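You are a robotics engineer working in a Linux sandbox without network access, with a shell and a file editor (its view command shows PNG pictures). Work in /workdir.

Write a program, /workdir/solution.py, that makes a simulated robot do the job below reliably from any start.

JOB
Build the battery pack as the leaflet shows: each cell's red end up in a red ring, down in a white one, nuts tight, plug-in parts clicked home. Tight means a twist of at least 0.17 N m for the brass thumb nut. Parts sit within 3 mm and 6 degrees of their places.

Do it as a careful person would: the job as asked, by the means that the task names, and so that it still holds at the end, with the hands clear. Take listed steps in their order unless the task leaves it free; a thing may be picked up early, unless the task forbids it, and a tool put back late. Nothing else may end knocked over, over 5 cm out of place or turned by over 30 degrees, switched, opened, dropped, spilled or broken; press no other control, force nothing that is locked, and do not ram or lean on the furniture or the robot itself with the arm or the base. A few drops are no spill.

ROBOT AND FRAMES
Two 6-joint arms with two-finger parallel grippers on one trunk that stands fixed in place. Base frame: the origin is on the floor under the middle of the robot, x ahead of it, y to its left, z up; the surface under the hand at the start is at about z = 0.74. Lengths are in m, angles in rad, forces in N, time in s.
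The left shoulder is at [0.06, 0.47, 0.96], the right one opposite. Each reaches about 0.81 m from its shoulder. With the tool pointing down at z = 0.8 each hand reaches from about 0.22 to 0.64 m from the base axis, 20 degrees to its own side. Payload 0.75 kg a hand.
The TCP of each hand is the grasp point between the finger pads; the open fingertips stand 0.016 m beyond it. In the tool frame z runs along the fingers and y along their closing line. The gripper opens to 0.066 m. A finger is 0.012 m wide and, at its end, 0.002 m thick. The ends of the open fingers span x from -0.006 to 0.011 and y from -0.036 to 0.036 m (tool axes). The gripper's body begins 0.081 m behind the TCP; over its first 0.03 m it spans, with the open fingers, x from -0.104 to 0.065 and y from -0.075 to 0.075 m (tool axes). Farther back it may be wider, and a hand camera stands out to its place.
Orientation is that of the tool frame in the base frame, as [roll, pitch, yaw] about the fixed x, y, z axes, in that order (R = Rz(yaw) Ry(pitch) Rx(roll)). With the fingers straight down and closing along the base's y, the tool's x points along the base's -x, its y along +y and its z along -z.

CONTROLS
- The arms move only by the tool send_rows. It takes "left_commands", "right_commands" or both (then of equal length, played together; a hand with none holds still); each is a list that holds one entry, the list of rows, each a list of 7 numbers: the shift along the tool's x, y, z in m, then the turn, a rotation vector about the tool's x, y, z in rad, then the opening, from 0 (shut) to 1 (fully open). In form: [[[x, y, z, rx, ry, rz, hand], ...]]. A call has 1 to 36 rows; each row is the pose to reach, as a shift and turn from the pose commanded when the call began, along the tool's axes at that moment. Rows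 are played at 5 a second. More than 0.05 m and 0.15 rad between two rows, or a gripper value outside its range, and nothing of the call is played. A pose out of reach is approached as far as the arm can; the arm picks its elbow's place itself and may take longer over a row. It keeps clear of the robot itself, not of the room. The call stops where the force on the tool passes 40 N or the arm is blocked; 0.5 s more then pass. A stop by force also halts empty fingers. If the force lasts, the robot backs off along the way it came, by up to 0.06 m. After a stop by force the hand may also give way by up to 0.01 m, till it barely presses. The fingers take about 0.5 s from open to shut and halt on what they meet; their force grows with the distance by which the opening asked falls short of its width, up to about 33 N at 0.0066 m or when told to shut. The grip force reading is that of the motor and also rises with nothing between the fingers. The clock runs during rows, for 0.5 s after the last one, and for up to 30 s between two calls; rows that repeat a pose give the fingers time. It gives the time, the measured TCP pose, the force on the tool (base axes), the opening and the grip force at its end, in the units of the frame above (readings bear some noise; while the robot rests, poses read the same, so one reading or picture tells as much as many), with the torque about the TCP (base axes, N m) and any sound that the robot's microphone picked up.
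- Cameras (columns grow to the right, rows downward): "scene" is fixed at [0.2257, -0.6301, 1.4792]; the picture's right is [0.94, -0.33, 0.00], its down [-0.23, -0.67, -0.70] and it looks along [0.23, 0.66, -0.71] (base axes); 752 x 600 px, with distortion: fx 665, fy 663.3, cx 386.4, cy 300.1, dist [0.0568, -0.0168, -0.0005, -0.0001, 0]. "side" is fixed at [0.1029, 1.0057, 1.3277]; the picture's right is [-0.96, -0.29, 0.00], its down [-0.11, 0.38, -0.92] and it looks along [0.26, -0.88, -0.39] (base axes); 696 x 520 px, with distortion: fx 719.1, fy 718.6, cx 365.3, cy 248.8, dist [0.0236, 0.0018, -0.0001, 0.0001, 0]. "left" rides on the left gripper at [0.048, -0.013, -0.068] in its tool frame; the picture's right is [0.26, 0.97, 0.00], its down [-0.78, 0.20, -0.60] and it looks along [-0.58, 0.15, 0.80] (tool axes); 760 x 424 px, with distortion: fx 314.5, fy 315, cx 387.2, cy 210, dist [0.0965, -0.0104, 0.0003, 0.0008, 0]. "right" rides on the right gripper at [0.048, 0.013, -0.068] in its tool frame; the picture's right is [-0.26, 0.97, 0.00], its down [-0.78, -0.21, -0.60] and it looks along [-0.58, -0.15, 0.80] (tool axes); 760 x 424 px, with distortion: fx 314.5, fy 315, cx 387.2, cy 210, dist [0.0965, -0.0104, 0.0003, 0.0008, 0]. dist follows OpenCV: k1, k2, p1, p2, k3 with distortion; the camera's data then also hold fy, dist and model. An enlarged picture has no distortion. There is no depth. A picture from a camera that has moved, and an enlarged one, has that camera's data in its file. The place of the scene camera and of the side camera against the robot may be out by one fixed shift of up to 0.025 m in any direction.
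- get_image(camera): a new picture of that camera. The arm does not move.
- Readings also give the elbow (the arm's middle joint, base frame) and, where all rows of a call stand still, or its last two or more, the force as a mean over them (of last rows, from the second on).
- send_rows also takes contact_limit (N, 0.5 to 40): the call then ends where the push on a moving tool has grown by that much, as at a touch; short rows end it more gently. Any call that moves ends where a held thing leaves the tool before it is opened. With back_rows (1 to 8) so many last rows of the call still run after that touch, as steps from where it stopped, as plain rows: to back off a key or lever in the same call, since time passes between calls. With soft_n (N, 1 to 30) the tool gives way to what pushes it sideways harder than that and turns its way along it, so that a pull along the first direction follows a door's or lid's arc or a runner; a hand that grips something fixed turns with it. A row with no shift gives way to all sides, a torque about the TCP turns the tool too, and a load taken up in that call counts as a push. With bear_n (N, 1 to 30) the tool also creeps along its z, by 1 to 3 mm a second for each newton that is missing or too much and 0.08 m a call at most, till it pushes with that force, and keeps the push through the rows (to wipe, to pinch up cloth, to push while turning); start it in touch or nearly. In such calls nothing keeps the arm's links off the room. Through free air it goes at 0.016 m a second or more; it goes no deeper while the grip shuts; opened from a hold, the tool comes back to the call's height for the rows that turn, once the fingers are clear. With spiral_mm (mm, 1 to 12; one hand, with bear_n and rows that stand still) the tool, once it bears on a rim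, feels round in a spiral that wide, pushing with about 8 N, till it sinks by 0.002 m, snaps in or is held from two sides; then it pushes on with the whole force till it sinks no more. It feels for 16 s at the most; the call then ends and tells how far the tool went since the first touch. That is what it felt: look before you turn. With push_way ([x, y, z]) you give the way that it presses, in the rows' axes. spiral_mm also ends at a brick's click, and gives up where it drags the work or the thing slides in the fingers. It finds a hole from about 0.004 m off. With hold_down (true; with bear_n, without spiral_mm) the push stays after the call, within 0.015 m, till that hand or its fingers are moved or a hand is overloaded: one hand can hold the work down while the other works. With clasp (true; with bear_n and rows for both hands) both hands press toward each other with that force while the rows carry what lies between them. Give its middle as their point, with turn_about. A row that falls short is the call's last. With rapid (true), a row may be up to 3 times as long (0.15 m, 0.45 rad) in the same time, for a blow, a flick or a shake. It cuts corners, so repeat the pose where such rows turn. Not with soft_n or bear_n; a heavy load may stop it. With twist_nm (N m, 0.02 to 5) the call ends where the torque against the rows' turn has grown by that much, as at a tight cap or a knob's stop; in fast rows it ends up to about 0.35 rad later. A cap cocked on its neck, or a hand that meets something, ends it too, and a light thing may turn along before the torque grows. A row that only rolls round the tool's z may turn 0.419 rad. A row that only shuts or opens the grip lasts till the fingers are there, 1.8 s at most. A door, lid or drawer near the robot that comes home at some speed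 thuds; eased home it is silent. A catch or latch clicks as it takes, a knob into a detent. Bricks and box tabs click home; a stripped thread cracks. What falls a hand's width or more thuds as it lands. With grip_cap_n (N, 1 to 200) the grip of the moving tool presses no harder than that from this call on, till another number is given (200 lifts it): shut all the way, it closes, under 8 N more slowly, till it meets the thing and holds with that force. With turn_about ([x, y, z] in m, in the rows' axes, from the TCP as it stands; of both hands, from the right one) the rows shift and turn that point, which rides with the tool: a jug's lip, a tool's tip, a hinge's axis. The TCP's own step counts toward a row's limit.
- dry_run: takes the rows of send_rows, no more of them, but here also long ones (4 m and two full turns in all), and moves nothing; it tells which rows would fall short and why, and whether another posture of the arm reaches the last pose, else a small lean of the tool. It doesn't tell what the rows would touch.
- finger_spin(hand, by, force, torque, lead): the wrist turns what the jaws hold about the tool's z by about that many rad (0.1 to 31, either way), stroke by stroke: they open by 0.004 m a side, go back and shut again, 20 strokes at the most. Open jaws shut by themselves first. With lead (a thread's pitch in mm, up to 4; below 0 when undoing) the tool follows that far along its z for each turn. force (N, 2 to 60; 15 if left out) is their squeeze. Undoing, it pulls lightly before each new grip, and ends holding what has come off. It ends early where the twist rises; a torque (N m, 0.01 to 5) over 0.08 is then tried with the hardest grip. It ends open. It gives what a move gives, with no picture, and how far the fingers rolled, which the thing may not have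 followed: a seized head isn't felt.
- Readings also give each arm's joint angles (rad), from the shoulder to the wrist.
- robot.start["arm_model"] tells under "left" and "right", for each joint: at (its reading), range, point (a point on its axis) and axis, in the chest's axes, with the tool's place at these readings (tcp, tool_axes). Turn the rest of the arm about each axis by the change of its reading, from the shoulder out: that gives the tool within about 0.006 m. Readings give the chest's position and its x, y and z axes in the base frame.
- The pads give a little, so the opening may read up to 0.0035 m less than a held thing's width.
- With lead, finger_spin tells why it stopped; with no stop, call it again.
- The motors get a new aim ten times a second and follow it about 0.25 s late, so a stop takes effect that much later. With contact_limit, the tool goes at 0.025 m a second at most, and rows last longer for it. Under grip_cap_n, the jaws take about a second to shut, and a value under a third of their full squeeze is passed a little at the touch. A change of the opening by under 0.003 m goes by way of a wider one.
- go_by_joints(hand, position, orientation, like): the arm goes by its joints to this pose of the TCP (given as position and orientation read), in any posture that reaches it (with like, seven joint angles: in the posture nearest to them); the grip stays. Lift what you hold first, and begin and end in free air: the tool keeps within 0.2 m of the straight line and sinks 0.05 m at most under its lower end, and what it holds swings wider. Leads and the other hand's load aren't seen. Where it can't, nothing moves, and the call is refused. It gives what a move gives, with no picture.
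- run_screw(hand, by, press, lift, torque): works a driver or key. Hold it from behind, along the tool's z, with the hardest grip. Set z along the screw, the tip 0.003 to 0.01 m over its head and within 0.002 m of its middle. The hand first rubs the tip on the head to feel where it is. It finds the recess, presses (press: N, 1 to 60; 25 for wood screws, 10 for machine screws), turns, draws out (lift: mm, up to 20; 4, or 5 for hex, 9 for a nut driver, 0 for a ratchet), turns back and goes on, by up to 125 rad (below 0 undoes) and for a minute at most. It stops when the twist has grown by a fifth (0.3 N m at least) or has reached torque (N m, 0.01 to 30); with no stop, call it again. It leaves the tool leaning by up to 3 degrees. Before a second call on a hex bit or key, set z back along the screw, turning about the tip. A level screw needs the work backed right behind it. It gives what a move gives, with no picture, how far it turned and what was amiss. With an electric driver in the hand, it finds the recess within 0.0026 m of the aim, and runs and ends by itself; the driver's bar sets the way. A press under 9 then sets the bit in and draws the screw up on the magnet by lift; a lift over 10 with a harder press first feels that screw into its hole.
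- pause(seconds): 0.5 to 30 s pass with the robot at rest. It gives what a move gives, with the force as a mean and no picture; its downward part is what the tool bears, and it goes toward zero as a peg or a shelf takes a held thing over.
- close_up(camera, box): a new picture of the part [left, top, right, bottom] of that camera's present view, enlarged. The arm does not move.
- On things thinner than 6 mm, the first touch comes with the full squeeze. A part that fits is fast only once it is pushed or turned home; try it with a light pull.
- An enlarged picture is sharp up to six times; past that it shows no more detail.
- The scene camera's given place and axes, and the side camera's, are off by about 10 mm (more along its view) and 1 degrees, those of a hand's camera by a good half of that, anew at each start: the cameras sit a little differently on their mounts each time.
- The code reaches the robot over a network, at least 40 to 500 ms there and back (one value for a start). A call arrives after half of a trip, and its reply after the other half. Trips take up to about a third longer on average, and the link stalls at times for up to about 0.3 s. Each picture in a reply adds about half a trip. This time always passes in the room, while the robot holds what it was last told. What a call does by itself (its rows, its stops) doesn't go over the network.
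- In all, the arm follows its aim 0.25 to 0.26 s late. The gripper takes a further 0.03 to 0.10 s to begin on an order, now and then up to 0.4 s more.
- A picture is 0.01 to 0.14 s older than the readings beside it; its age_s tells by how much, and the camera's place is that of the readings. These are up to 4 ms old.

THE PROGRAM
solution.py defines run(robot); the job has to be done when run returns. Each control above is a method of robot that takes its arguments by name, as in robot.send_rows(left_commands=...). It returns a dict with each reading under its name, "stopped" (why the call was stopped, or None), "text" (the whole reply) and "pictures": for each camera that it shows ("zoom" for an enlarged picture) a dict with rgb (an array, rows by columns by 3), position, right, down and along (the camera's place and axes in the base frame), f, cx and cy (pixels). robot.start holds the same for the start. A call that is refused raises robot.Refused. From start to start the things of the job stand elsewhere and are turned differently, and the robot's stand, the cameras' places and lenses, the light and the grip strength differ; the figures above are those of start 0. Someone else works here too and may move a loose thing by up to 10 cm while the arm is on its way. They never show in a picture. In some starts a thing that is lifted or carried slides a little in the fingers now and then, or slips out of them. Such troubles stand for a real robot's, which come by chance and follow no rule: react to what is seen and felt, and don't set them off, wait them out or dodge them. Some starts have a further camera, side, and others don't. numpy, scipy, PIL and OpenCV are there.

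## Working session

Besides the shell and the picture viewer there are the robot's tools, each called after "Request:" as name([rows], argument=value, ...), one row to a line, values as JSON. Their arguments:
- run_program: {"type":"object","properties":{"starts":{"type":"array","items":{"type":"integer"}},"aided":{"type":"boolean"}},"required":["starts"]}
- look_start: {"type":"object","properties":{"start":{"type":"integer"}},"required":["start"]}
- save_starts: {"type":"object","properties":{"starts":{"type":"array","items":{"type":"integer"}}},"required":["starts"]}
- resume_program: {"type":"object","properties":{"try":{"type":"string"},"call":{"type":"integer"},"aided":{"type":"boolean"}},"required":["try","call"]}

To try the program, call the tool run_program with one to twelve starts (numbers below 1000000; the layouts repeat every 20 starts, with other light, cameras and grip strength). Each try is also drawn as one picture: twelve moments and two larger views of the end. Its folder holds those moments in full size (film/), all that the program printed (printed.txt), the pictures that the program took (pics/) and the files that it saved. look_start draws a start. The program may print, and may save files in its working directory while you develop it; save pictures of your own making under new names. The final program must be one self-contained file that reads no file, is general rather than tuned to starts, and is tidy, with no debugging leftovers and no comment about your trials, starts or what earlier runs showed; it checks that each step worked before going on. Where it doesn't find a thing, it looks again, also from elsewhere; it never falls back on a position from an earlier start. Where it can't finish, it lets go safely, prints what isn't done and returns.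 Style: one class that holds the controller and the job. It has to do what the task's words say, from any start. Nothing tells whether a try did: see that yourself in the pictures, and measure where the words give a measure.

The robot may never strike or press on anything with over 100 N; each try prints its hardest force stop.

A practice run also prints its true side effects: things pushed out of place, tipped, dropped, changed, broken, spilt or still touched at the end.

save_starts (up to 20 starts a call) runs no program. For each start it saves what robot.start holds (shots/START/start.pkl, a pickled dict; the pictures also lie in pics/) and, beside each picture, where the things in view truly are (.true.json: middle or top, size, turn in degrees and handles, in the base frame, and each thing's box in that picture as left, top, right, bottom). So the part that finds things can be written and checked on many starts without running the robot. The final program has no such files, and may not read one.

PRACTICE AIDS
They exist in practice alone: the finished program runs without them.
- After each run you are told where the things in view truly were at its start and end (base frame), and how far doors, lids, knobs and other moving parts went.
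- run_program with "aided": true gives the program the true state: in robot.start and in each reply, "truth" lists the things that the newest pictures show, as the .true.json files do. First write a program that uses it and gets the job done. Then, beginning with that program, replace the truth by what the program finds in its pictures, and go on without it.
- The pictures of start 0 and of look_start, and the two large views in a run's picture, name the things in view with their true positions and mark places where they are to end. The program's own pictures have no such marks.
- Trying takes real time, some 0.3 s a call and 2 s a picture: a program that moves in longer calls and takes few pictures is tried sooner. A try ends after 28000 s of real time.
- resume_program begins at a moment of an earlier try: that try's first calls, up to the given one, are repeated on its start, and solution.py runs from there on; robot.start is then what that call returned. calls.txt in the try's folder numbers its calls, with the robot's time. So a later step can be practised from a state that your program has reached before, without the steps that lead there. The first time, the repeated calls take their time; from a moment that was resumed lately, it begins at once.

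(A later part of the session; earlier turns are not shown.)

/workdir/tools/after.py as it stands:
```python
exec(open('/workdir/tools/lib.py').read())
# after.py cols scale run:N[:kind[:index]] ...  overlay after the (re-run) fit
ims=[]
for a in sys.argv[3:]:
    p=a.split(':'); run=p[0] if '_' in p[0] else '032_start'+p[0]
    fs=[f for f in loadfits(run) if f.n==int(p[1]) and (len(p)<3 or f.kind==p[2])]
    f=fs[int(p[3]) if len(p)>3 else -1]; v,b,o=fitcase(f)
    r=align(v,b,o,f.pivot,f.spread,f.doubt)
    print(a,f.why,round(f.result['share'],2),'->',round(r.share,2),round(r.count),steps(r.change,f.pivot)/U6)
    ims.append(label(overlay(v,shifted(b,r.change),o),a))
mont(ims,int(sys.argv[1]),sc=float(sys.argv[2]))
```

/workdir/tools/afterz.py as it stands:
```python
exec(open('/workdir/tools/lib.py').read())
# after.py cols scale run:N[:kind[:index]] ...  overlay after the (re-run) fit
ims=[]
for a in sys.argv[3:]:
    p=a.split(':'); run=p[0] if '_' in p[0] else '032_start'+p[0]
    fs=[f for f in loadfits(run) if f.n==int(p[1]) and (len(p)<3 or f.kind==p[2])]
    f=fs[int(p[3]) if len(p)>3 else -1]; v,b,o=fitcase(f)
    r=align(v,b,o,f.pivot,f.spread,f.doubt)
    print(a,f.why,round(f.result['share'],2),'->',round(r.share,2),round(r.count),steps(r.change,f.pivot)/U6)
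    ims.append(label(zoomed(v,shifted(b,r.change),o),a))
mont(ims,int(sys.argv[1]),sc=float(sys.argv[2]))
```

```bash
cd /workdir; sed -n '/SEAT fuse/,/SEAT probe/p' runs/039_start51/log.txt | cut -c1-330; echo; grep -h "felt\|pressed" runs/039_*/log.txt | grep -v "nut pressed" | cut -c1-260 | head -50
```

```text
991 t2147 SEAT fuse [-36.2   8.   10.3] 1.0
991 t2147 hold fuse right -0.05 5.0 39.0 0.0 [ 0.  0. 17.]
994 t2154 fit v0994 fuse 0.77 72 [ 0.3  0.5 -0.8 -0.3 -0.3  0.5] [0.1 0.8 0.5 0.6 0.3 0.2]
995 t2156   step right 21.4 [-0.6 -0.4 17.5  0.1 -0.2  0.1] [-2.8, -0.5, 2.8]
996 t2158   step right 9.63 [ 2.5  0.7  9.3  0.3 -0.5 -0. ] [-3.8, -0.9, 2.3]
997 t2159   step right 6.0 [ 2.9  0.4  5.4  0.1 -0.5 -0.2] [-5.8, -1.6, 2.5]
998 t2160   step right 5.39 [ 0.9  1.  -0.1  0.3 -0.1 -0.1] [-1.3, -1.1, 3.6]
999 t2162 gripped fuse 4.2
1003 t2171 pack v1003 0.75 291 [-0.  -0.1 -0.5 -0.1  0.3  0.2] [0.2 0.1 0.2 0.1 0.1 0.1]
1003 t2171 base v1003 0.82 134 [-0.1 -0.1  0.2  0.1  0.  -0.2] [0.2 0.1 0.2 0.1 0.1 0.1]
1004 t2171 pack v1004 0.79 170 [-0.4  0.2  0.2 -0.2  0.1  0.1] [0.  0.2 0.1 0.2 0.2 0.1]
1004 t2171 base v1004 0.94 131 [ 0.   0.3  0.1  0.1  0.1 -0.1] [0.  0.2 0.1 0.1 0.1 0.1]
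1004 t2171 fit v1003 fuse 0.57 32 [-0.   0.8  0.9  0.3  0.  -0. ] [0.1 0.1 0.1 0.4 0.1 0.1]
1004 t2171 grip [10.2  0.   7.4] [-36.1  -0.  -44.5]
1005 t2175   step right 10.0 [ 2.   0.5  7.7  0.3 -0.4  0.1] [-4.2, -3.2, 2.3]
1006 t2176   step right 7.65 [-1.9 -1.6 -4.  -0.2  0.3  0.1] [4.0, 2.5, 3.7]
1008 t2177 pack v1008 0.77 286 [ 0.3  0.2 -0.3  0.2  0.3  0.2] [0.2 0.1 0.2 0.1 0.1 0.1]
1008 t2177 base v1008 0.86 148 [-0.2 -0.1  0.2  0.  -0.  -0.1] [0.2 0.1 0.2 0.1 0.1 0.1]
1009 t2177 pack v1009 0.89 204 [-0.4 -0.2  0.4  0.1  0.4 -0.2] [0.  0.1 0.1 0.1 0.1 0.1]
1009 t2177 base v1009 0.92 143 [-0.   0.1 -0.   0.1  0.  -0. ] [0.  0.2 0.1 0.1 0.1 0.1]
1009 t2177 fit v1008 fuse 0.66 40 [-0.   0.1  0.7 -0.1  0.  -0. ] [0.1 0.1 0.1 0.3 0.1 0.1]
1009 t2177 grip [9.7 0.  6.9] [-36.1  -0.  -44.5]
1010 t2181   step right 3.91 [-0.7  0.4  6.4  0.1 -0.1 -0.2] [3.5, 1.1, 3.3]
1011 t2182   step right 3.53 [ 0.9 -1.6  0.9 -0.1 -0.2 -0.3] [4.7, 1.7, 2.4]
1011 t2182 entry
1012 t2200 REPLY send_rows None | ['the right tool went since the first touch: [0.0015, 0.01, -0.0028]']
1012 t2200 felt [ 6.7  9.6 -1.4] ['the right tool went since the first touch: [0.0015, 0.01, -0.0028]', 'chest position: [-0.0, -0.0001, 0.96]', 'chest axes: [[1.0, 0.0, 0.0001], [0.0, 1.0, 0.0], [-0.0001, 0.0, 1.0]]']
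1013 t2203 pressed -1.5
1016 t2210 CHECKPOINT seat15 time 2209.8 real 4279 cpu 242
1016 t2210 SEAT probe [  0. -14. -16.] 1.0

1036 t2530 felt [ 9.3  4.2 -1.4] ['chest position: [-0.0001, 0.0, 0.96]', 'chest axes: [[1.0, 0.0, 0.0001], [0.0, 1.0, 0.0], [-0.0001, 0.0, 1.0]]', 'stopped in row 2 (right hand): it sank and bears again, or is held from two sides; the commanded pose is now th
1037 t2534 pressed -4.1
1092 t2213 felt [ 1.3  1.8 -0.5] ['chest axes: [[1.0, 0.0, 0.0002], [0.0, 1.0, 0.0001], [-0.0002, -0.0001, 1.0]]', 'heard: snap', 'stopped in row 2 (right hand): it sank and bears again, or is held from two sides; the commanded pose is now the measured one']
1117 t2250 felt [1.1 1.7 1.6] ['chest axes: [[1.0, 0.0, 0.0001], [0.0, 1.0, 0.0001], [-0.0001, -0.0001, 1.0]]', 'heard: snap', 'stopped in row 2 (right hand): it sank and bears again, or is held from two sides; the commanded pose is now the measured one']
1141 t2298 felt [ 2.1  0.4 -3. ] ['chest axes: [[1.0, 0.0, 0.0001], [0.0, 1.0, 0.0], [-0.0001, 0.0, 1.0]]', 'heard: snap', 'stopped in row 2 (right hand): it sank and bears again, or is held from two sides; the commanded pose is now the measured one']
1044 t2197 felt [ 0.9  0.5 -0.7] ['chest axes: [[1.0, 0.0, 0.0002], [0.0, 1.0, 0.0], [-0.0002, 0.0, 1.0]]', 'heard: snap', 'stopped in row 2 (right hand): it sank and bears again, or is held from two sides; the commanded pose is now the measured one']
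1066 t2236 felt [-0.2  1.3  1.1] ['chest axes: [[1.0, 0.0, 0.0001], [0.0, 1.0, 0.0001], [-0.0001, -0.0001, 1.0]]', 'heard: snap', 'stopped in row 2 (right hand): it sank and bears again, or is held from two sides; the commanded pose is now the measured one']
1092 t2286 felt [0.  2.6 1.4] ['chest axes: [[1.0, 0.0, 0.0001], [0.0, 1.0, 0.0001], [-0.0001, -0.0001, 1.0]]', 'heard: snap', 'stopped in row 2 (right hand): it sank and bears again, or is held from two sides; the commanded pose is now the measured one']
928 t2069 felt [ 1.3 -0.2 -0.5] ['chest axes: [[1.0, 0.0, 0.0002], [0.0, 1.0, 0.0], [-0.0002, 0.0, 1.0]]', 'heard: snap', 'stopped in row 2 (right hand): it sank and bears again, or is held from two sides; the commanded pose is now the measured one']
953 t2120 felt [0.9 0.9 0.7] ['chest axes: [[1.0, 0.0, 0.0002], [0.0, 1.0, 0.0001], [-0.0002, -0.0001, 1.0]]', 'heard: snap', 'stopped in row 2 (right hand): it sank and bears again, or is held from two sides; the commanded pose is now the measured one']
978 t2177 felt [0.3 1.  1.3] ['chest axes: [[1.0, 0.0, 0.0001], [0.0, 1.0, 0.0], [-0.0001, 0.0, 1.0]]', 'heard: snap', 'stopped in row 2 (right hand): it sank and bears again, or is held from two sides; the commanded pose is now the measured one']
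1049 t2287 felt [ 1.1  0.1 -0.4] ['chest axes: [[1.0, 0.0, 0.0002], [0.0, 1.0, 0.0001], [-0.0002, -0.0001, 1.0]]', 'heard: snap', 'stopped in row 2 (right hand): it sank and bears again, or is held from two sides; the commanded pose is now the measured one']
1075 t2339 felt [0.4 2.6 2.3] ['chest axes: [[1.0, 0.0, 0.0001], [0.0, 1.0, 0.0], [-0.0001, 0.0, 1.0]]', 'heard: snap', 'stopped in row 2 (right hand): it sank and bears again, or is held from two sides; the commanded pose is now the measured one']
1104 t2398 felt [-0.1  1.3  5.9] ['chest position: [0.0, -0.0001, 0.9599]', 'chest axes: [[1.0, 0.0, 0.0], [0.0, 1.0, 0.0], [0.0, 0.0, 1.0]]', 'stopped in row 2 (right hand): it sank and bears again, or is held from two sides; the commanded pose is now the mea
1105 t2402 pressed 2.22
1101 t2429 felt [ 1.8  0.5 -0. ] ['chest axes: [[1.0, 0.0, 0.0001], [0.0, 1.0, 0.0], [-0.0001, 0.0, 1.0]]', 'heard: snap', 'stopped in row 2 (right hand): it sank and bears again, or is held from two sides; the commanded pose is now the measured one']
1127 t2477 felt [0.  0.5 1.1] ['chest axes: [[1.0, 0.0, 0.0001], [0.0, 1.0, 0.0], [-0.0001, 0.0, 1.0]]', 'heard: snap', 'stopped in row 2 (right hand): it sank and bears again, or is held from two sides; the commanded pose is now the measured one']
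1152 t2538 felt [-0.2  1.5  1. ] ['chest axes: [[1.0, 0.0, 0.0001], [0.0, 1.0, 0.0], [-0.0001, 0.0, 1.0]]', 'heard: snap', 'stopped in row 2 (right hand): it sank and bears again, or is held from two sides; the commanded pose is now the measured one']
1011 t2212 felt [0.8 1.  0.3] ['chest axes: [[1.0, 0.0, 0.0001], [0.0, 1.0, 0.0], [-0.0001, 0.0, 1.0]]', 'heard: snap', 'stopped in row 2 (right hand): it sank and bears again, or is held from two sides; the commanded pose is now the measured one']
1035 t2252 felt [1.  1.3 0.3] ['chest axes: [[1.0, 0.0, 0.0001], [0.0, 1.0, 0.0], [-0.0001, 0.0, 1.0]]', 'heard: snap', 'stopped in row 2 (right hand): it sank and bears again, or is held from two sides; the commanded pose is now the measured one']
1061 t2304 felt [0.9 1.3 0.4] ['chest axes: [[1.0, 0.0, 0.0001], [0.0, 1.0, 0.0], [-0.0001, 0.0, 1.0]]', 'heard: snap', 'stopped in row 2 (right hand): it sank and bears again, or is held from two sides; the commanded pose is now the measured one']
989 t2143 felt [ 0.7  0.1 -0.1] ['chest axes: [[1.0, 0.0, 0.0002], [0.0, 1.0, 0.0001], [-0.0002, -0.0001, 1.0]]', 'heard: snap', 'stopped in row 2 (right hand): it sank and bears again, or is held from two sides; the commanded pose is now the measured one']
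1012 t2200 felt [ 6.7  9.6 -1.4] ['the right tool went since the first touch: [0.0015, 0.01, -0.0028]', 'chest position: [-0.0, -0.0001, 0.96]', 'chest axes: [[1.0, 0.0, 0.0001], [0.0, 1.0, 0.0], [-0.0001, 0.0, 1.0]]']
1013 t2203 pressed -1.5
1039 t2261 felt [-0.6  1.9  1.3] ['chest axes: [[1.0, 0.0, 0.0002], [0.0, 1.0, 0.0001], [-0.0002, -0.0001, 1.0]]', 'heard: snap', 'stopped in row 2 (right hand): it sank and bears again, or is held from two sides; the commanded pose is now the measured one']
986 t2288 felt [ 4.7  0.6 -0. ] ['chest position: [-0.0002, 0.0, 0.96]', 'chest axes: [[1.0, 0.0, 0.0], [0.0, 1.0, 0.0], [0.0, 0.0, 1.0]]', 'stopped in row 2 (right hand): it sank and bears again, or is held from two sides; the commanded pose is now the measur
987 t2292 pressed 0.4
1012 t2341 felt [1.3 1.  1. ] ['chest axes: [[1.0, 0.0, 0.0], [0.0, 1.0, 0.0], [0.0, 0.0, 1.0]]', 'heard: snap', 'stopped in row 2 (right hand): it sank and bears again, or is held from two sides; the commanded pose is now the measured one']
1037 t2400 felt [1.5 1.1 1.6] ['chest axes: [[1.0, 0.0, 0.0], [0.0, 1.0, 0.0], [0.0, 0.0, 1.0]]', 'heard: snap', 'stopped in row 2 (right hand): it sank and bears again, or is held from two sides; the commanded pose is now the measured one']
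1066 t2084 felt [ 0.5  1.5 -1.9] ['chest axes: [[1.0, 0.0, 0.0002], [0.0, 1.0, 0.0], [-0.0002, 0.0, 1.0]]', 'heard: snap', 'stopped in row 2 (right hand): it sank and bears again, or is held from two sides; the commanded pose is now the measured one']
1089 t2120 felt [0.6 0.6 1. ] ['chest axes: [[1.0, 0.0, 0.0], [0.0, 1.0, 0.0], [0.0, 0.0, 1.0]]', 'heard: snap', 'stopped in row 2 (right hand): it sank and bears again, or is held from two sides; the commanded pose is now the measured one']
1112 t2171 felt [0.5 1.2 0.7] ['chest axes: [[1.0, 0.0, 0.0001], [0.0, 1.0, 0.0], [-0.0001, 0.0, 1.0]]', 'heard: snap', 'stopped in row 2 (right hand): it sank and bears again, or is held from two sides; the commanded pose is now the measured one']
```

```bash
cd /workdir; for s in 42 52; do sed -n '/SEAT board/,/SEAT fuse/p' runs/039_start$s/log.txt | cut -c1-230; echo; done; sed -n '/SEAT probe/,$p' runs/039_start47/log.txt | cut -c1-250 | tail -9; for r in runs/039_*; do echo $r $(grep -c "heard: snap" <(grep REPLY $r/log.txt)); done
```

```text
1018 t2488 SEAT board [34.  8. 21.] 1.0
1018 t2488 hold board right 0.51 30.0 15.0 90.0 [0.  8.  6.5]
1020 t2492 fit v1020 board 0.99 203 [-0.2  0.2  0.5 -0.2  0.1 -0.1] [0.1 0.  0.1 0.3 0.3 0.2]
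1021 t2494   step right 19.52 [ 0.6 -0.8 13.7 -0.2  0.2 -0.1] [2.1, 0.4, 3.7]
1022 t2496   step right 7.52 [-0.2 -0.7  5.6 -0.2  0.3 -0.1] [0.5, 0.2, 3.2]
1023 t2498   step right 5.58 [-0.2 -0.2  0.2 -0.2  0.3  0.1] [0.4, -1.2, 2.6]
1024 t2500 gripped board 28.9
1029 t2511 fit v1029 board 0.8 125 [  0.4   0.2   1.7  -2.6 -13.9  -1.8] [0.1 0.1 0.1 0.6 0.7 0.4]
1029 t2511 grip [7.7 0.3 0. ] [ -0.9   1.5 -57.3]
1029 t2511 pack v1029 0.84 143 [ 0.1  0.7  0.1 -0.1  0.2  0.1] [0.1 0.1 0.1 0.2 0.2 0.1]
1029 t2511 base v1029 0.99 95 [-0.  0.  0. -0.  0. -0.] [0.1 0.1 0.1 0.1 0.1 0.1]
1030 t2515   step right 10.0 [ 0.5 -1.6  4.3 -0.  -0.1 -0.1] [-11.8, -9.0, -0.9]
1031 t2517   step right 4.31 [-2.4 -3.2 -3.2 -0.7  1.   0.2] [8.6, 7.0, 0.9]
1032 t2517 fit v1032 board 0.73 117 [-0.1 -0.2 -1.8  2.4 13.7  1.2] [0.  0.  0.1 0.4 0.3 0.1]
1032 t2517 grip [ 8.8  0.1 -0.2] [-14.6   0.  -55.4]
1032 t2517 pack v1032 0.76 99 [0.2 0.2 0.1 0.  0.  0.2] [0.1 0.1 0.1 0.2 0.2 0.1]
1032 t2517 base v1032 0.83 59 [-0.  -0.1 -0.   0.1 -0.  -0. ] [0.  0.1 0.1 0.1 0.1 0. ]
1033 t2520   step right 4.93 [-0.3 -0.9  5.6 -2.   9.9 -0.1] [14.7, 11.8, -0.5]
1034 t2522   step right 3.1 [ 0.5  0.1 14.3 -3.4  7.7 -0.3] [-2.0, -2.3, -5.0]
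1035 t2523   step right 7.86 [ 2.3  0.9 15.2 -4.2  6.  -1.1] [14.2, 14.2, -0.3]
1035 t2523 entry
1036 t2530 REPLY send_rows stopped in row 2 (right hand): it sank and bears again, or is held from two sides; the commanded pose is now the measured one | ['the right tool went since the first touch: [0.0038, 0.0011, -0.0079]', 's
1036 t2530 felt [ 9.3  4.2 -1.4] ['chest position: [-0.0001, 0.0, 0.96]', 'chest axes: [[1.0, 0.0, 0.0001], [0.0, 1.0, 0.0], [-0.0001, 0.0, 1.0]]', 'stopped in row 2 (right hand): it sank and bears again, or is held from two sides
1037 t2534 pressed -4.1
1040 t2541 CHECKPOINT seat14 time 2541.1 real 4721 cpu 231
1040 t2541 SEAT fuse [-36.2   8.   10.3] 1.0

969 t2252 SEAT board [34.  8. 21.] 1.0
969 t2252 hold board right 0.5 30.0 18.0 90.0 [0.  8.  6.5]
971 t2255 fit v0971 board 0.98 201 [ 1.4  1.   0.3 -0.2  0.2 -0.1] [0.1 0.  0.1 0.3 0.2 0.2]
972 t2257   step right 17.38 [ 1.   0.2 15.8  0.1  0.  -0.2] [-8.3, -1.6, 2.8]
973 t2259   step right 8.68 [ 1.8 -0.4  7.4 -0.  -0.1 -0.1] [-6.7, -2.4, 1.5]
974 t2260   step right 6.0 [ 2.7  0.   2.7  0.  -0.3 -0.3] [-0.5, -1.0, 3.2]
975 t2262   step right 2.67 [ 2.3  0.3  0.9 -0.1 -0.3 -0.2] [1.6, -0.5, 3.8]
976 t2264 gripped board 28.9
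981 t2275 fit v0981 board 0.72 116 [ 1.2 -0.   0.6  0.4 -5.2 -0. ] [0.1 0.  0.1 0.3 0.3 0.2]
981 t2275 grip [10.   0.1 -0.3] [-13.   -0.5 -55.8]
981 t2275 pack v0981 0.87 162 [ 0.1  0.7  0.6 -0.3  0.2  0. ] [0.1 0.1 0.1 0.2 0.2 0.1]
981 t2275 base v0981 0.99 104 [ 0.1  0.1 -0.2 -0.   0.  -0. ] [0.1 0.1 0.1 0.1 0.1 0.1]
982 t2278   step right 10.0 [-0.  -0.5  3.8  0.2 -0.   0. ] [-11.8, -11.3, -1.4]
983 t2280   step right 3.81 [ 0.6 -0.9 -1.3  0.2  0.2  0.1] [1.9, 2.0, 2.8]
984 t2280 fit v0984 board 0.9 142 [ -1.1   0.2   2.5  -0.7 -16.8  -0.8] [0.1 0.1 0.1 0.6 0.6 0.4]
984 t2280 grip [ 8.8  0.3 -0.2] [  3.7   0.1 -57.2]
984 t2280 pack v0984 0.81 122 [-0.2 -0.2  0.6 -0.2  0.2  0. ] [0.1 0.1 0.1 0.1 0.2 0.1]
984 t2280 base v0984 0.95 73 [ 0.1  0.1 -0.2  0.   0.   0. ] [0.1 0.  0.1 0.1 0.1 0.1]
985 t2283   step right 5.44 [  2.8   1.2  -0.8   3.3 -12.2  -0.6] [2.6, 3.8, 8.2]
985 t2283 entry
986 t2288 REPLY send_rows stopped in row 2 (right hand): it sank and bears again, or is held from two sides; the commanded pose is now the measured one | ['the right tool went since the first touch: [0.0016, -0.0011, -0.0062]', 's
986 t2288 felt [ 4.7  0.6 -0. ] ['chest position: [-0.0002, 0.0, 0.96]', 'chest axes: [[1.0, 0.0, 0.0], [0.0, 1.0, 0.0], [0.0, 0.0, 1.0]]', 'stopped in row 2 (right hand): it sank and bears again, or is held from two sides; the co
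987 t2292 pressed 0.4
988 t2293 REPLY send_rows None | ['heard: snap']
990 t2298 CHECKPOINT seat14 time 2297.8 real 4437 cpu 226
990 t2298 SEAT fuse [-36.2   8.   10.3] 1.0

1102 t2393   step right 2.5 [ 0.6 -0.   1.6 -0.6  1.   0.4] [3.8, 2.9, 6.7]
1103 t2394   step right 2.0 [-0.4 -0.6 -2.2 -0.7  1.1  0.3] [4.0, 1.3, 3.1]
1103 t2394 entry
1104 t2398 REPLY send_rows stopped in row 2 (right hand): it sank and bears again, or is held from two sides; the commanded pose is now the measured one | ['the right tool went since the first touch: [-0.0001, 0.0011, -0.0062]', 'stopped in row 2 (ri
1104 t2398 felt [-0.1  1.3  5.9] ['chest position: [0.0, -0.0001, 0.9599]', 'chest axes: [[1.0, 0.0, 0.0], [0.0, 1.0, 0.0], [0.0, 0.0, 1.0]]', 'stopped in row 2 (right hand): it sank and bears again, or is held from two sides; the commanded pose is n
1105 t2402 REPLY send_rows None | ['heard: snap']
1105 t2402 pressed 2.22
1108 t2408 CHECKPOINT seat16 time 2408.0 real 4513 cpu 250
1113 t2420 CHECKPOINT end time 2420.2 real 4524 cpu 250
runs/039_start42 0
runs/039_start43 3
runs/039_start44 3
runs/039_start45 3
runs/039_start46 0
runs/039_start47 3
runs/039_start48 0
runs/039_start49 3
runs/039_start50 3
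runs/039_start51 2
runs/039_start52 3
runs/039_start53 3
```

```bash
cd /workdir; python3 tools/afterz.py 4 1.0 039_start42:1029:board:0 039_start42:1029:board:1 039_start42:1032:board:0 039_start42:1032:board:-1 039_start52:981:board:0 039_start52:981:board:-1 039_start52:984:board:0 039_start52:984:board:-1 2>&1 | tail -12; grep -h "board" runs/039_*/log.txt | grep "fit v" | awk '{print $0}' | cut -c1-120 | grep -v " t[0-9][0-9] \| t1[0-9][0-9] "
```

```text
039_start42:1029:board:0 check_grip 0.8 -> 0.8 125 [  0.36   0.25   1.67  -2.59 -13.93  -1.83]
Traceback (most recent call last):
  File "/workdir/tools/afterz.py", line 7, in <module>
    f=fs[int(p[3]) if len(p)>3 else -1]; v,b,o=fitcase(f)
      ~~^^^^^^^^^^^^^^^^^^^^^^^^^^^^^^^
IndexError: list index out of range
1020 t2492 fit v1020 board 0.99 203 [-0.2  0.2  0.5 -0.2  0.1 -0.1] [0.1 0.  0.1 0.3 0.3 0.2]
1029 t2511 fit v1029 board 0.8 125 [  0.4   0.2   1.7  -2.6 -13.9  -1.8] [0.1 0.1 0.1 0.6 0.7 0.4]
1032 t2517 fit v1032 board 0.73 117 [-0.1 -0.2 -1.8  2.4 13.7  1.2] [0.  0.  0.1 0.4 0.3 0.1]
1076 t2182 fit v1076 board 0.96 146 [ 1.9 -0.4  0.6 -0.   0.  -0. ] [0.  0.1 0.2 0.2 0.3 0.1]
1085 t2198 fit v1085 board 0.76 91 [ 0.1  1.2 -0.1  0.9  1.1 -0.1] [0.  0.1 0.1 0.2 0.2 0.1]
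1088 t2202 fit v1088 board 0.75 89 [ 0.  -0.1  0.   0.   0.1  0. ] [0.  0.1 0.1 0.2 0.3 0.1]
1027 t2166 fit v1027 board 0.93 160 [ 0.7 -0.5 -0.7 -0.1 -0.1  0. ] [0.1 0.  0.1 0.3 0.3 0.2]
1037 t2184 fit v1037 board 0.68 105 [ 0.5  0.1  0.2 -0.6  0.4 -0.2] [0.  0.1 0.1 0.4 0.4 0.2]
1040 t2188 fit v1040 board 0.66 102 [-0.   0.   0.  -0.  -0.1 -0. ] [0.1 0.1 0.1 0.5 0.4 0.2]
911 t2033 fit v0911 board 0.97 200 [ 0.5 -0.8 -0.1 -0.2 -0.1  0.3] [0.1 0.  0.1 0.3 0.3 0.2]
921 t2053 fit v0921 board 0.46 68 [ 1.5 -0.  -0.3 -0.9  3.6 -0.2] [0.1 0.1 0.1 0.3 0.4 0.2]
923 t2056 fit v0923 board 0.66 105 [-0.   0.1  0.1 -0.3 -0.9 -0. ] [0.1 0.1 0.1 0.4 0.5 0.2]
1033 t2252 fit v1033 board 1.0 228 [ 1.9 -1.3 -0.  -0.1  0.1 -0. ] [0.1 0.  0.1 0.3 0.3 0.2]
1043 t2272 fit v1043 board 0.75 121 [ 1.1 -0.1  0.  -0.3  0.6 -0.1] [0.1 0.  0.1 0.2 0.3 0.2]
1046 t2276 fit v1046 board 0.76 124 [-0.   0.  -0.  -0.2 -0.1 -0. ] [0.1 0.  0.1 0.2 0.3 0.2]
1084 t2396 fit v1084 board 1.0 152 [ 0.9 -0.7  0.2 -0.1  0.2 -0.1] [0.1 0.  0.1 0.3 0.3 0.2]
1094 t2414 fit v1094 board 0.68 109 [ 1.  -0.   0.4  0.6  3.3 -1. ] [0.1 0.  0.1 0.3 0.3 0.2]
1096 t2417 fit v1096 board 0.69 110 [-0.   0.   0.   0.1 -0.1  0.1] [0.1 0.  0.1 0.3 0.3 0.2]
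995 t2179 fit v0995 board 1.0 214 [-0.6  0.6  0.5 -0.1  0.2 -0.3] [0.  0.1 0.2 0.2 0.2 0.1]
1004 t2196 fit v1004 board 0.74 86 [ 0.1  0.6 -0.1 -0.1  1.  -0.1] [0.  0.1 0.1 0.2 0.3 0.1]
1007 t2201 fit v1007 board 0.76 88 [-0.  -0.   0.  -0.  -0.   0.1] [0.  0.1 0.1 0.2 0.3 0.1]
972 t2110 fit v0972 board 1.0 205 [ 0.2 -0.4  0.5 -0.3  0.1 -0.3] [0.1 0.  0.1 0.3 0.3 0.2]
981 t2127 fit v0981 board 0.74 119 [ 0.5 -0.1  1.1  0.6 -1.5  0.5] [0.1 0.1 0.1 0.3 0.3 0.3]
984 t2132 fit v0984 board 0.78 125 [ 0.9  0.2 -0.7 -1.1  1.7 -0.3] [0.1 0.  0.1 0.3 0.2 0.2]
971 t2255 fit v0971 board 0.98 201 [ 1.4  1.   0.3 -0.2  0.2 -0.1] [0.1 0.  0.1 0.3 0.2 0.2]
981 t2275 fit v0981 board 0.72 116 [ 1.2 -0.   0.6  0.4 -5.2 -0. ] [0.1 0.  0.1 0.3 0.3 0.2]
984 t2280 fit v0984 board 0.9 142 [ -1.1   0.2   2.5  -0.7 -16.8  -0.8] [0.1 0.1 0.1 0.6 0.6 0.4]
1051 t2056 fit v1051 board 0.91 174 [ 0.7  0.5  0.2 -0.1  0.1 -0. ] [0.  0.1 0.1 0.2 0.2 0.1]
1060 t2072 fit v1060 board 0.73 83 [-0.  -0.4  0.   0.  -1.1 -0.1] [0.  0.1 0.1 0.2 0.3 0.1]
1063 t2076 fit v1063 board 0.59 75 [-0.4  1.  -1.   1.4 -0.4 -0.4] [0.1 0.2 0.2 0.2 0.2 0.1]
```

View /workdir/v/m.png

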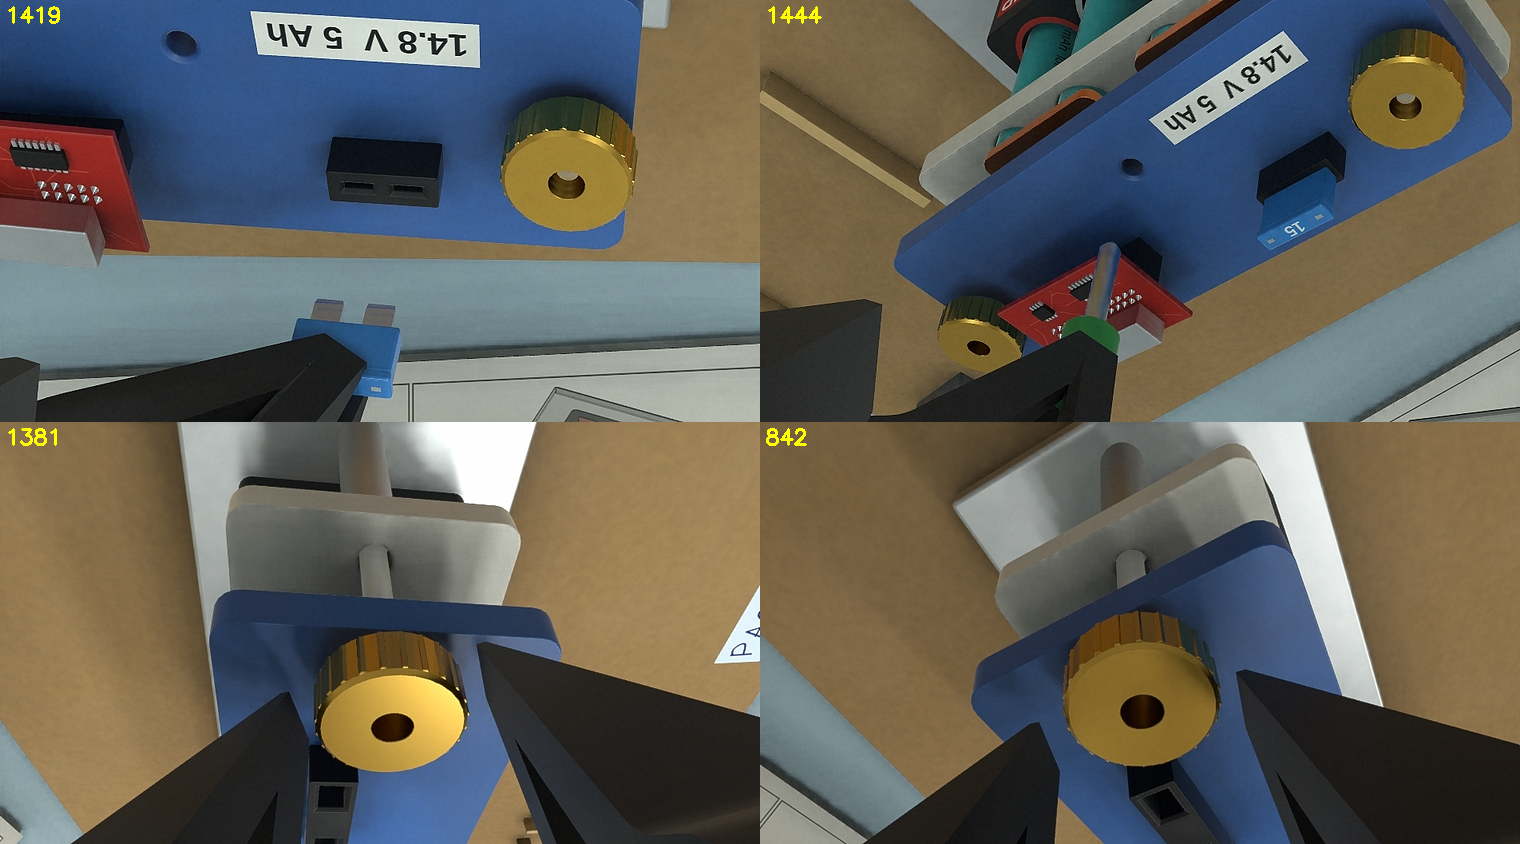

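```bash
cd /workdir; cat src/p3*
```

```text
# ---------------------------------------------------------------------------- pictures

def make_view(picture):
    """A picture without distortion, with its camera's pose and lens."""
    rgb = np.ascontiguousarray(picture["rgb"])
    focal = np.array([picture["f"], picture.get("fy", picture["f"])], float)
    centre = np.array([picture["cx"], picture["cy"]], float) - 0.5
    usable = np.full(rgb.shape[:2], 255, np.uint8)
    if picture.get("dist") is not None:
        lens = np.array([[focal[0], 0, centre[0]], [0, focal[1], centre[1]], [0, 0, 1]])
        maps = cv2.initUndistortRectifyMap(lens, np.array(picture["dist"], float), None, lens,
                                           rgb.shape[1::-1], cv2.CV_32FC1)
        rgb = cv2.remap(rgb, *maps, cv2.INTER_CUBIC, borderMode=cv2.BORDER_REPLICATE)
        usable = cv2.remap(usable, *maps, cv2.INTER_NEAREST)
    colour = cv2.GaussianBlur(rgb.astype(np.float32) @ OPPONENT.T, (0, 0), 0.8)
    return Record(rgb=rgb, colour=colour, usable=usable, focal=focal, centre=centre,
                  pose=frame(picture["position"], squared([picture["right"], picture["down"], picture["along"]])))


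def project(view, points):
    local = place(inverse(view.pose), points)
    return local[..., :2] / np.maximum(local[..., 2:], 1e-4) * view.focal + view.centre


def rays(view, pixels):
    """Directions through the pixels, of unit depth."""
    flat = (np.asarray(pixels, float) - view.centre) / view.focal
    return np.concatenate([flat, np.ones_like(flat[..., :1])], axis=-1) @ view.pose[:3, :3].T


def on_level(view, pixels, height):
    way = rays(view, pixels)
    return view.pose[:3, 3] + way * ((height - view.pose[2, 3]) / way[..., 2:])


def in_sight(view, pixels, margin=2):
    rows, columns = view.usable.shape
    x, y = np.round(np.clip(pixels, -1e4, 1e4)).astype(int).T
    inside = (x >= margin) & (y >= margin) & (x < columns - margin) & (y < rows - margin)
    return inside & (view.usable[y.clip(0, rows - 1), x.clip(0, columns - 1)] > 0)


def sample(image, pixels):
    """Bilinear samples of an image at pixels of shape (rows, columns, 2)."""
    pixels = np.asarray(pixels, np.float32)
    return cv2.remap(image, pixels[..., 0], pixels[..., 1], cv2.INTER_LINEAR, borderMode=cv2.BORDER_REPLICATE)


# ---------------------------------------------------------------------------- what a camera should see

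def crossing(shape, origin, ways):
    """Where rays enter and leave the upright prism over a shape."""
    x, y, half_x, half_y, corner = shape
    start, flat = origin[:2] - (x, y), ways[:, :2]
    if corner >= max(half_x, half_y):
        square, along = np.maximum((flat * flat).sum(1), 1e-18), flat @ start
        root = along * along - square * (start @ start - corner * corner)
        span = np.sqrt(np.maximum(root, 0))
        return np.where(root > 0, (-along - span) / square, np.inf), (-along + span) / square
    flat = np.where(np.abs(flat) < 1e-12, 1e-12, flat)
    low, high = (-start - (half_x, half_y)) / flat, (-start + (half_x, half_y)) / flat
    return np.minimum(low, high).max(1), np.maximum(low, high).min(1)


def cast(view, pixels, bodies):
    """Depth and paint of the nearest surface behind each pixel; the paint is odd for a wall in shade."""
    world_ways = rays(view, pixels)
    depth, paint = np.full(len(pixels), np.inf), np.full(len(pixels), 2 * PAINTS.index("mat"))
    for body in bodies:
        origin = place(inverse(body.pose), view.pose[:3, 3])
        ways = world_ways @ body.pose[:3, :3]
        near = np.flatnonzero(length(np.cross(unit(ways), origin)) < body.model.radius)
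        if not len(near):
            continue
        ways = ways[near]
        rise = np.where(np.abs(ways[:, 2]) < 1e-12, 1e-12, ways[:, 2])
        for piece in body.model.solids:
            low, high = (piece.bottom - origin[2]) / rise, (piece.top - origin[2]) / rise
            face, floor = np.minimum(low, high), np.maximum(low, high)
            enter, leave = crossing(piece.shape, origin, ways)
            enter, leave = np.maximum(enter, face), np.minimum(leave, floor)
            for hole in piece.holes:
                into, out = crossing(hole, origin, ways)
                enter = np.where((into <= enter) & (enter < out), out, enter)
            hit = (enter < leave) & (enter > 0) & (enter < depth[near])
            depth[near[hit]] = enter[hit]
            shaded = abs(body.pose[2, 2]) > 0.7 and piece.paint != "brass"
            paint[near[hit]] = 2 * PAINTS.index(piece.paint) + (enter > face + 1e-9)[hit] * shaded
    return depth, paint


def contours(model, eye):
    """Points and directions of a model's rims and of its outline as seen from the eye."""
    points, ways = [model.points], [model.ways]
    for piece in model.solids:
        if not len(piece.levels):
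            continue
        x, y, half_x, half_y, corner = piece.shape
        hubs = np.array([(1, 1), (1, -1), (-1, 1), (-1, -1)]) * (half_x - corner, half_y - corner) + (x, y)
        middle = np.array([x, y]) - eye[:2]
        reach = length(hubs - eye[:2])
        spread = np.arcsin(np.minimum(corner / np.maximum(reach, 1e-9), 1))
        heading = np.angle(((hubs - eye[:2]) @ (1, 1j)) * np.conj(middle @ (1, 1j)))
        for side in (1, -1):
            k = np.argmax(side * heading + spread)
            spot = eye[:2] @ (1, 1j) + reach[k] * np.cos(spread[k]) * np.exp(
                1j * (np.angle(middle @ (1, 1j)) + heading[k] + side * spread[k]))
            points.append(np.c_[np.tile([spot.real, spot.imag], (len(piece.levels), 1)), piece.levels])
            ways.append(np.tile(EZ, (len(piece.levels), 1)))
    return np.concatenate(points), np.concatenate(ways)


def expected_edges(view, bodies, others):
    """The edges of the bodies that the view should show, with the change of colour across each."""
    points, ways = [], []
    for body in bodies:
        own_points, own_ways = contours(body.model, place(inverse(body.pose), view.pose[:3, 3]))
        points.append(place(body.pose, own_points))
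        ways.append(own_ways @ body.pose[:3, :3].T)
    points, ways = np.concatenate(points), np.concatenate(ways)
    pixels, depth = project(view, points), (points - view.pose[:3, 3]) @ view.pose[:3, 2]
    index = np.flatnonzero(in_sight(view, pixels) & (depth > 0.02))
    points, pixels, depth = points[index], pixels[index], depth[index]
    normals = unit(project(view, points + 1e-4 * ways[index]) - pixels)[:, ::-1] * (1, -1)
    offsets = np.array([-1.6, -0.25, 0.25, 1.6])
    probes = (pixels + offsets[:, None, None] * normals).reshape(-1, 2)
    hits, paints = (a.reshape(4, -1) for a in cast(view, probes, list(bodies) + list(others)))
    change = PAINT_COLOURS[paints[3]] - PAINT_COLOURS[paints[0]]
    keep = ((paints[0] == paints[1]) & (paints[2] == paints[3]) & (length(change) > 20)
            & (hits[1:3].max(0) > depth - 1.5 * MM) & (hits[1:3].min(0) > depth - 4 * MM))
    outward = np.isinf(hits[3]) * 1 - np.isinf(hits[0])
    inner = PAINT_COLOURS[np.where(outward > 0, paints[0], paints[3])]
    return chosen(Record(points=points, pixels=pixels, normals=normals, change=change, outward=outward, inner=inner,
                         light=PAINT_COLOURS[paints, 0].mean(0), index=index), keep)


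def chosen(edges, keep):
    return Record(**{key: values[keep] for key, values in vars(edges).items()})


def unlikeness(colours, paints):
    """How far colours are from paints that may be lit more or less."""
    shade = ((colours * paints).sum(-1) / (paints * paints).sum(-1)).clip(0.35, 1.7)
    return length(colours - shade[..., None] * paints) / (shade * length(paints) + 25)


def find_edges(view, edges, reach):
    """How far along its normal each expected edge lies in the picture, and how plain it is.

    An edge counts if the colour changes as expected or, on an outline, from the part's paint to any other."""
    offsets = np.arange(-reach - 3.5, reach + 3.6, 0.5)
    line = edges.pixels[:, None] + offsets[:, None] * edges.normals[:, None]
    aside = edges.normals[:, None, ::-1] * (1, -1)
    profile = sum(sample(view.colour, line + k * aside) for k in (-1.2, 0, 1.2)) / 3
    dimness = (edges.light[:, None] + 10) / ((profile[:, 7:-3, 0] + profile[:, 3:-7, 0]) / 2 + 10)
    slope = (profile[:, 7:-3] - profile[:, 3:-7]) * np.median(dimness, axis=1).clip(1, 2.2)[:, None, None]
    offsets, size, steepness = offsets[5:-5], length(edges.change), length(slope)
    along = np.einsum("nsc,nc->ns", slope, edges.change / size[:, None])
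    unlike = unlikeness(profile, edges.inner[:, None])
    before, after = unlike[:, :-10], unlike[:, 10:]
    grey = abs(edges.outward) * (length(edges.inner[:, 1:]) < 15)
    outline = (edges.outward[:, None] * (after - before) / 0.2 + 0.6 * grey[:, None]).clip(0, 1) * (np.minimum(before, after) < 0.3)
    score = np.maximum(along - 0.5 * np.sqrt(np.maximum(steepness ** 2 - along ** 2, 0)), 0.8 * outline * steepness)
    peak = np.zeros(score.shape, bool)
    peak[:, 1:-1] = (steepness[:, 1:-1] >= steepness[:, :-2]) & (steepness[:, 1:-1] > steepness[:, 2:])
    merit = np.minimum(score, 0.5 * size[:, None]) * np.exp(-0.5 * (offsets / reach) ** 2) * peak
    best, row = merit[:, 1:-1].argmax(1) + 1, np.arange(len(size))
    before, at, after = (steepness[row, best + k] for k in (-1, 0, 1))
    shift = offsets[best] + 0.25 * (before - after) / np.minimum(before - 2 * at + after, -1e-6)
    plain = np.clip((score[row, best] - 3 - 0.04 * size) / (5 + 0.08 * size), 0, 1) * peak[row, best]
    return np.where(plain > 0, shift, 0), plain * in_sight(view, edges.pixels + shift[:, None] * edges.normals)


def pixel_rates(view, points, normals, pivot):
    """How fast the points move along the normals in the picture for each number of a motion."""
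    local = place(inverse(view.pose), points)
    scaled = normals * view.focal / local[:, 2:]
    rate = np.c_[scaled, -(scaled * local[:, :2]).sum(1) / local[:, 2]] @ view.pose[:3, :3].T
    return np.c_[rate, np.cross(points - pivot, rate)]


def shifted(bodies, change):
    return [Record(model=body.model, pose=change @ body.pose) for body in bodies]


def slope_field(view, shrink, reach, paint):
    """The slopes, across and down a shrunken picture, of its colour and of its unlikeness to a paint."""
    small = cv2.resize(view.colour, None, fx=1 / shrink, fy=1 / shrink, interpolation=cv2.INTER_AREA)
    small = np.dstack([small, np.float32(unlikeness(small, paint).clip(0.15, 0.55))])
    slopes = np.dstack([cv2.Sobel(small, -1, 1, 0), cv2.Sobel(small, -1, 0, 1)]) / 4
    return np.pad(slopes, [(reach + 2, reach + 2)] * 2 + [(0, 0)])


def best_shift(edges, reach, slopes, shrink, paint):
    """The shift of the picture, up to reach pixels, that lays most expected edges on real ones."""
    size = length(edges.change)[:, None]
    ways = np.zeros((len(size), 4, 2))
    ways[:, :3, 0] = edges.change / size / (10 + 0.2 * size)
    ways[:, 3, 1] = 4 * edges.outward * (unlikeness(edges.inner, paint) < 0.05)
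    weights = np.concatenate([ways * edges.normals[:, k, None, None] for k in (0, 1)], axis=1).astype(np.float32)
    origins = np.round((edges.pixels + 0.5) / shrink - 0.5).astype(int) + 1
    every, width = max(1, len(weights) // 250), 2 * reach + 1
    votes = np.zeros((width, width), np.float32)
    for (x, y), weight in zip(origins[::every], weights[::every]):
        both = slopes[y:y + width, x:x + width] @ weight
        votes += np.clip(np.maximum(both[..., 0], both[..., 1] - 0.1), -0.3, 1)
    y, x = np.unravel_index(votes.argmax(), votes.shape)
    return np.array([x - reach, y - reach]) * shrink, votes.max() / (len(weights[::every]) + 10)


def search(view, bodies, others, pivot, doubt):
    """A rough motion that brings the bodies onto their picture; doubt is a distance and a rotation vector."""
    eye = view.pose[:3, 3]
    scale = view.focal[0] / max((pivot - eye) @ view.pose[:3, 2], 0.03)
    shrink = int(np.clip(round(0.9 * MM * scale), 2, 6))
    reach = int(np.clip(doubt[0] * scale / shrink, 3, 45))
    paint = OPPONENT @ COLOURS[bodies[0].model.solids[0].paint]
    slopes = slope_field(view, shrink, reach, paint)
    radius = max(length(body.pose[:3, 3] - pivot) + body.model.radius for body in bodies)
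    turns = int(min(length(doubt[1]) * radius / (3 * MM) + 0.5, 4))
    depths = int(min(doubt[0] * radius / length(pivot - eye) / (3 * MM) + 0.5, 2))
    best, change = (-np.inf, None), np.eye(4)
    for share in np.arange(-turns, turns + 1) / (turns + 0.5):
        for depth in np.arange(-depths, depths + 1) * doubt[0] / (depths + 0.5):
            trial = motion(np.r_[depth * unit(pivot - eye), share * doubt[1]], pivot)
            edges = expected_edges(view, shifted(bodies, trial), others)
            if len(edges.points) >= 12:
                shift, score = best_shift(edges, reach, slopes, shrink, paint)
                if score > best[0]:
                    middle = edges.pixels.mean(0)
                    before, after = unit(rays(view, [middle, middle + shift]))
                    way = (after - before) * length(edges.points.mean(0) - eye)
                    best, change = (score, None), frame(way) @ trial
    return change


def align(view, bodies, others, pivot, spread, doubt=None):
    """Fit the bodies, as one rigid group, to a picture.

    spread is the covariance of the motion (about the pivot) that is thought possible. The result holds
    the motion, its covariance, and the number and the share of the expected edges that were met."""
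    change = np.eye(4) if doubt is None else search(view, bodies, others, pivot, doubt)
    belief = np.linalg.inv(spread)
    scale = view.focal[0] / max((pivot - view.pose[:3, 3]) @ view.pose[:3, 2], 0.03)
    wide = float(np.clip(2.5 * MM * scale, 4, 16))
    for reach in (wide, wide, 0.7 * wide, 0.7 * wide, 0.5 * wide, max(2.5, 0.3 * wide), max(2.5, 0.3 * wide)):
        edges = expected_edges(view, shifted(bodies, change), others)
        if len(edges.points) < 12:
            return Record(change=np.eye(4), spread=spread, share=0.0, count=0)
        shift, plain = find_edges(view, edges, round(reach))
        centre = place(change, pivot)
        rates, so_far = pixel_rates(view, edges.points, edges.normals, centre), steps(change, pivot)
        trust, weights = 1 / (0.25 * (1 + plain.sum() / 25)), plain / (1 + (shift / reach) ** 2)
        for _ in range(6):
            information = trust * rates.T @ (rates * weights[:, None])
            step = np.linalg.solve(information + belief, trust * rates.T @ (weights * shift) - belief @ so_far)
            weights = plain / (1 + ((rates @ step - shift) / (0.3 * reach)) ** 2) ** 2
        change = motion(step, centre) @ change
    met = plain * (np.abs(rates @ step - shift) < max(1.0, 0.5 * MM * scale))
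    return Record(change=change, spread=np.linalg.inv(information + belief), share=met.mean(), count=met.sum())
```

```bash
cd /workdir; python3 tools/afterz.py 3 1.0 039_start42:1029:board:0 039_start42:1032:board:-1 039_start52:981:board:-1 039_start52:984:board:-1 039_start45:921:board:0 039_start43:1085:board:0 2>&1 | tail -12
```

```text
039_start42:1029:board:0 check_grip 0.8 -> 0.8 125 [  0.36   0.25   1.67  -2.59 -13.93  -1.83]
039_start42:1032:board:-1 check_grip 0.73 -> 0.73 117 [-0.13 -0.21 -1.8   2.4  13.74  1.19]
039_start52:981:board:-1 check_grip 0.72 -> 0.72 116 [ 1.23 -0.01  0.61  0.4  -5.24 -0.01]
039_start52:984:board:-1 check_grip 0.9 -> 0.9 142 [ -1.15   0.17   2.48  -0.67 -16.81  -0.83]
039_start45:921:board:0 check_grip 0.46 -> 0.46 68 [ 1.52 -0.01 -0.29 -0.89  3.58 -0.21]
039_start43:1085:board:0 check_grip 0.76 -> 0.76 91 [ 0.05  1.2  -0.06  0.89  1.14 -0.12]
```

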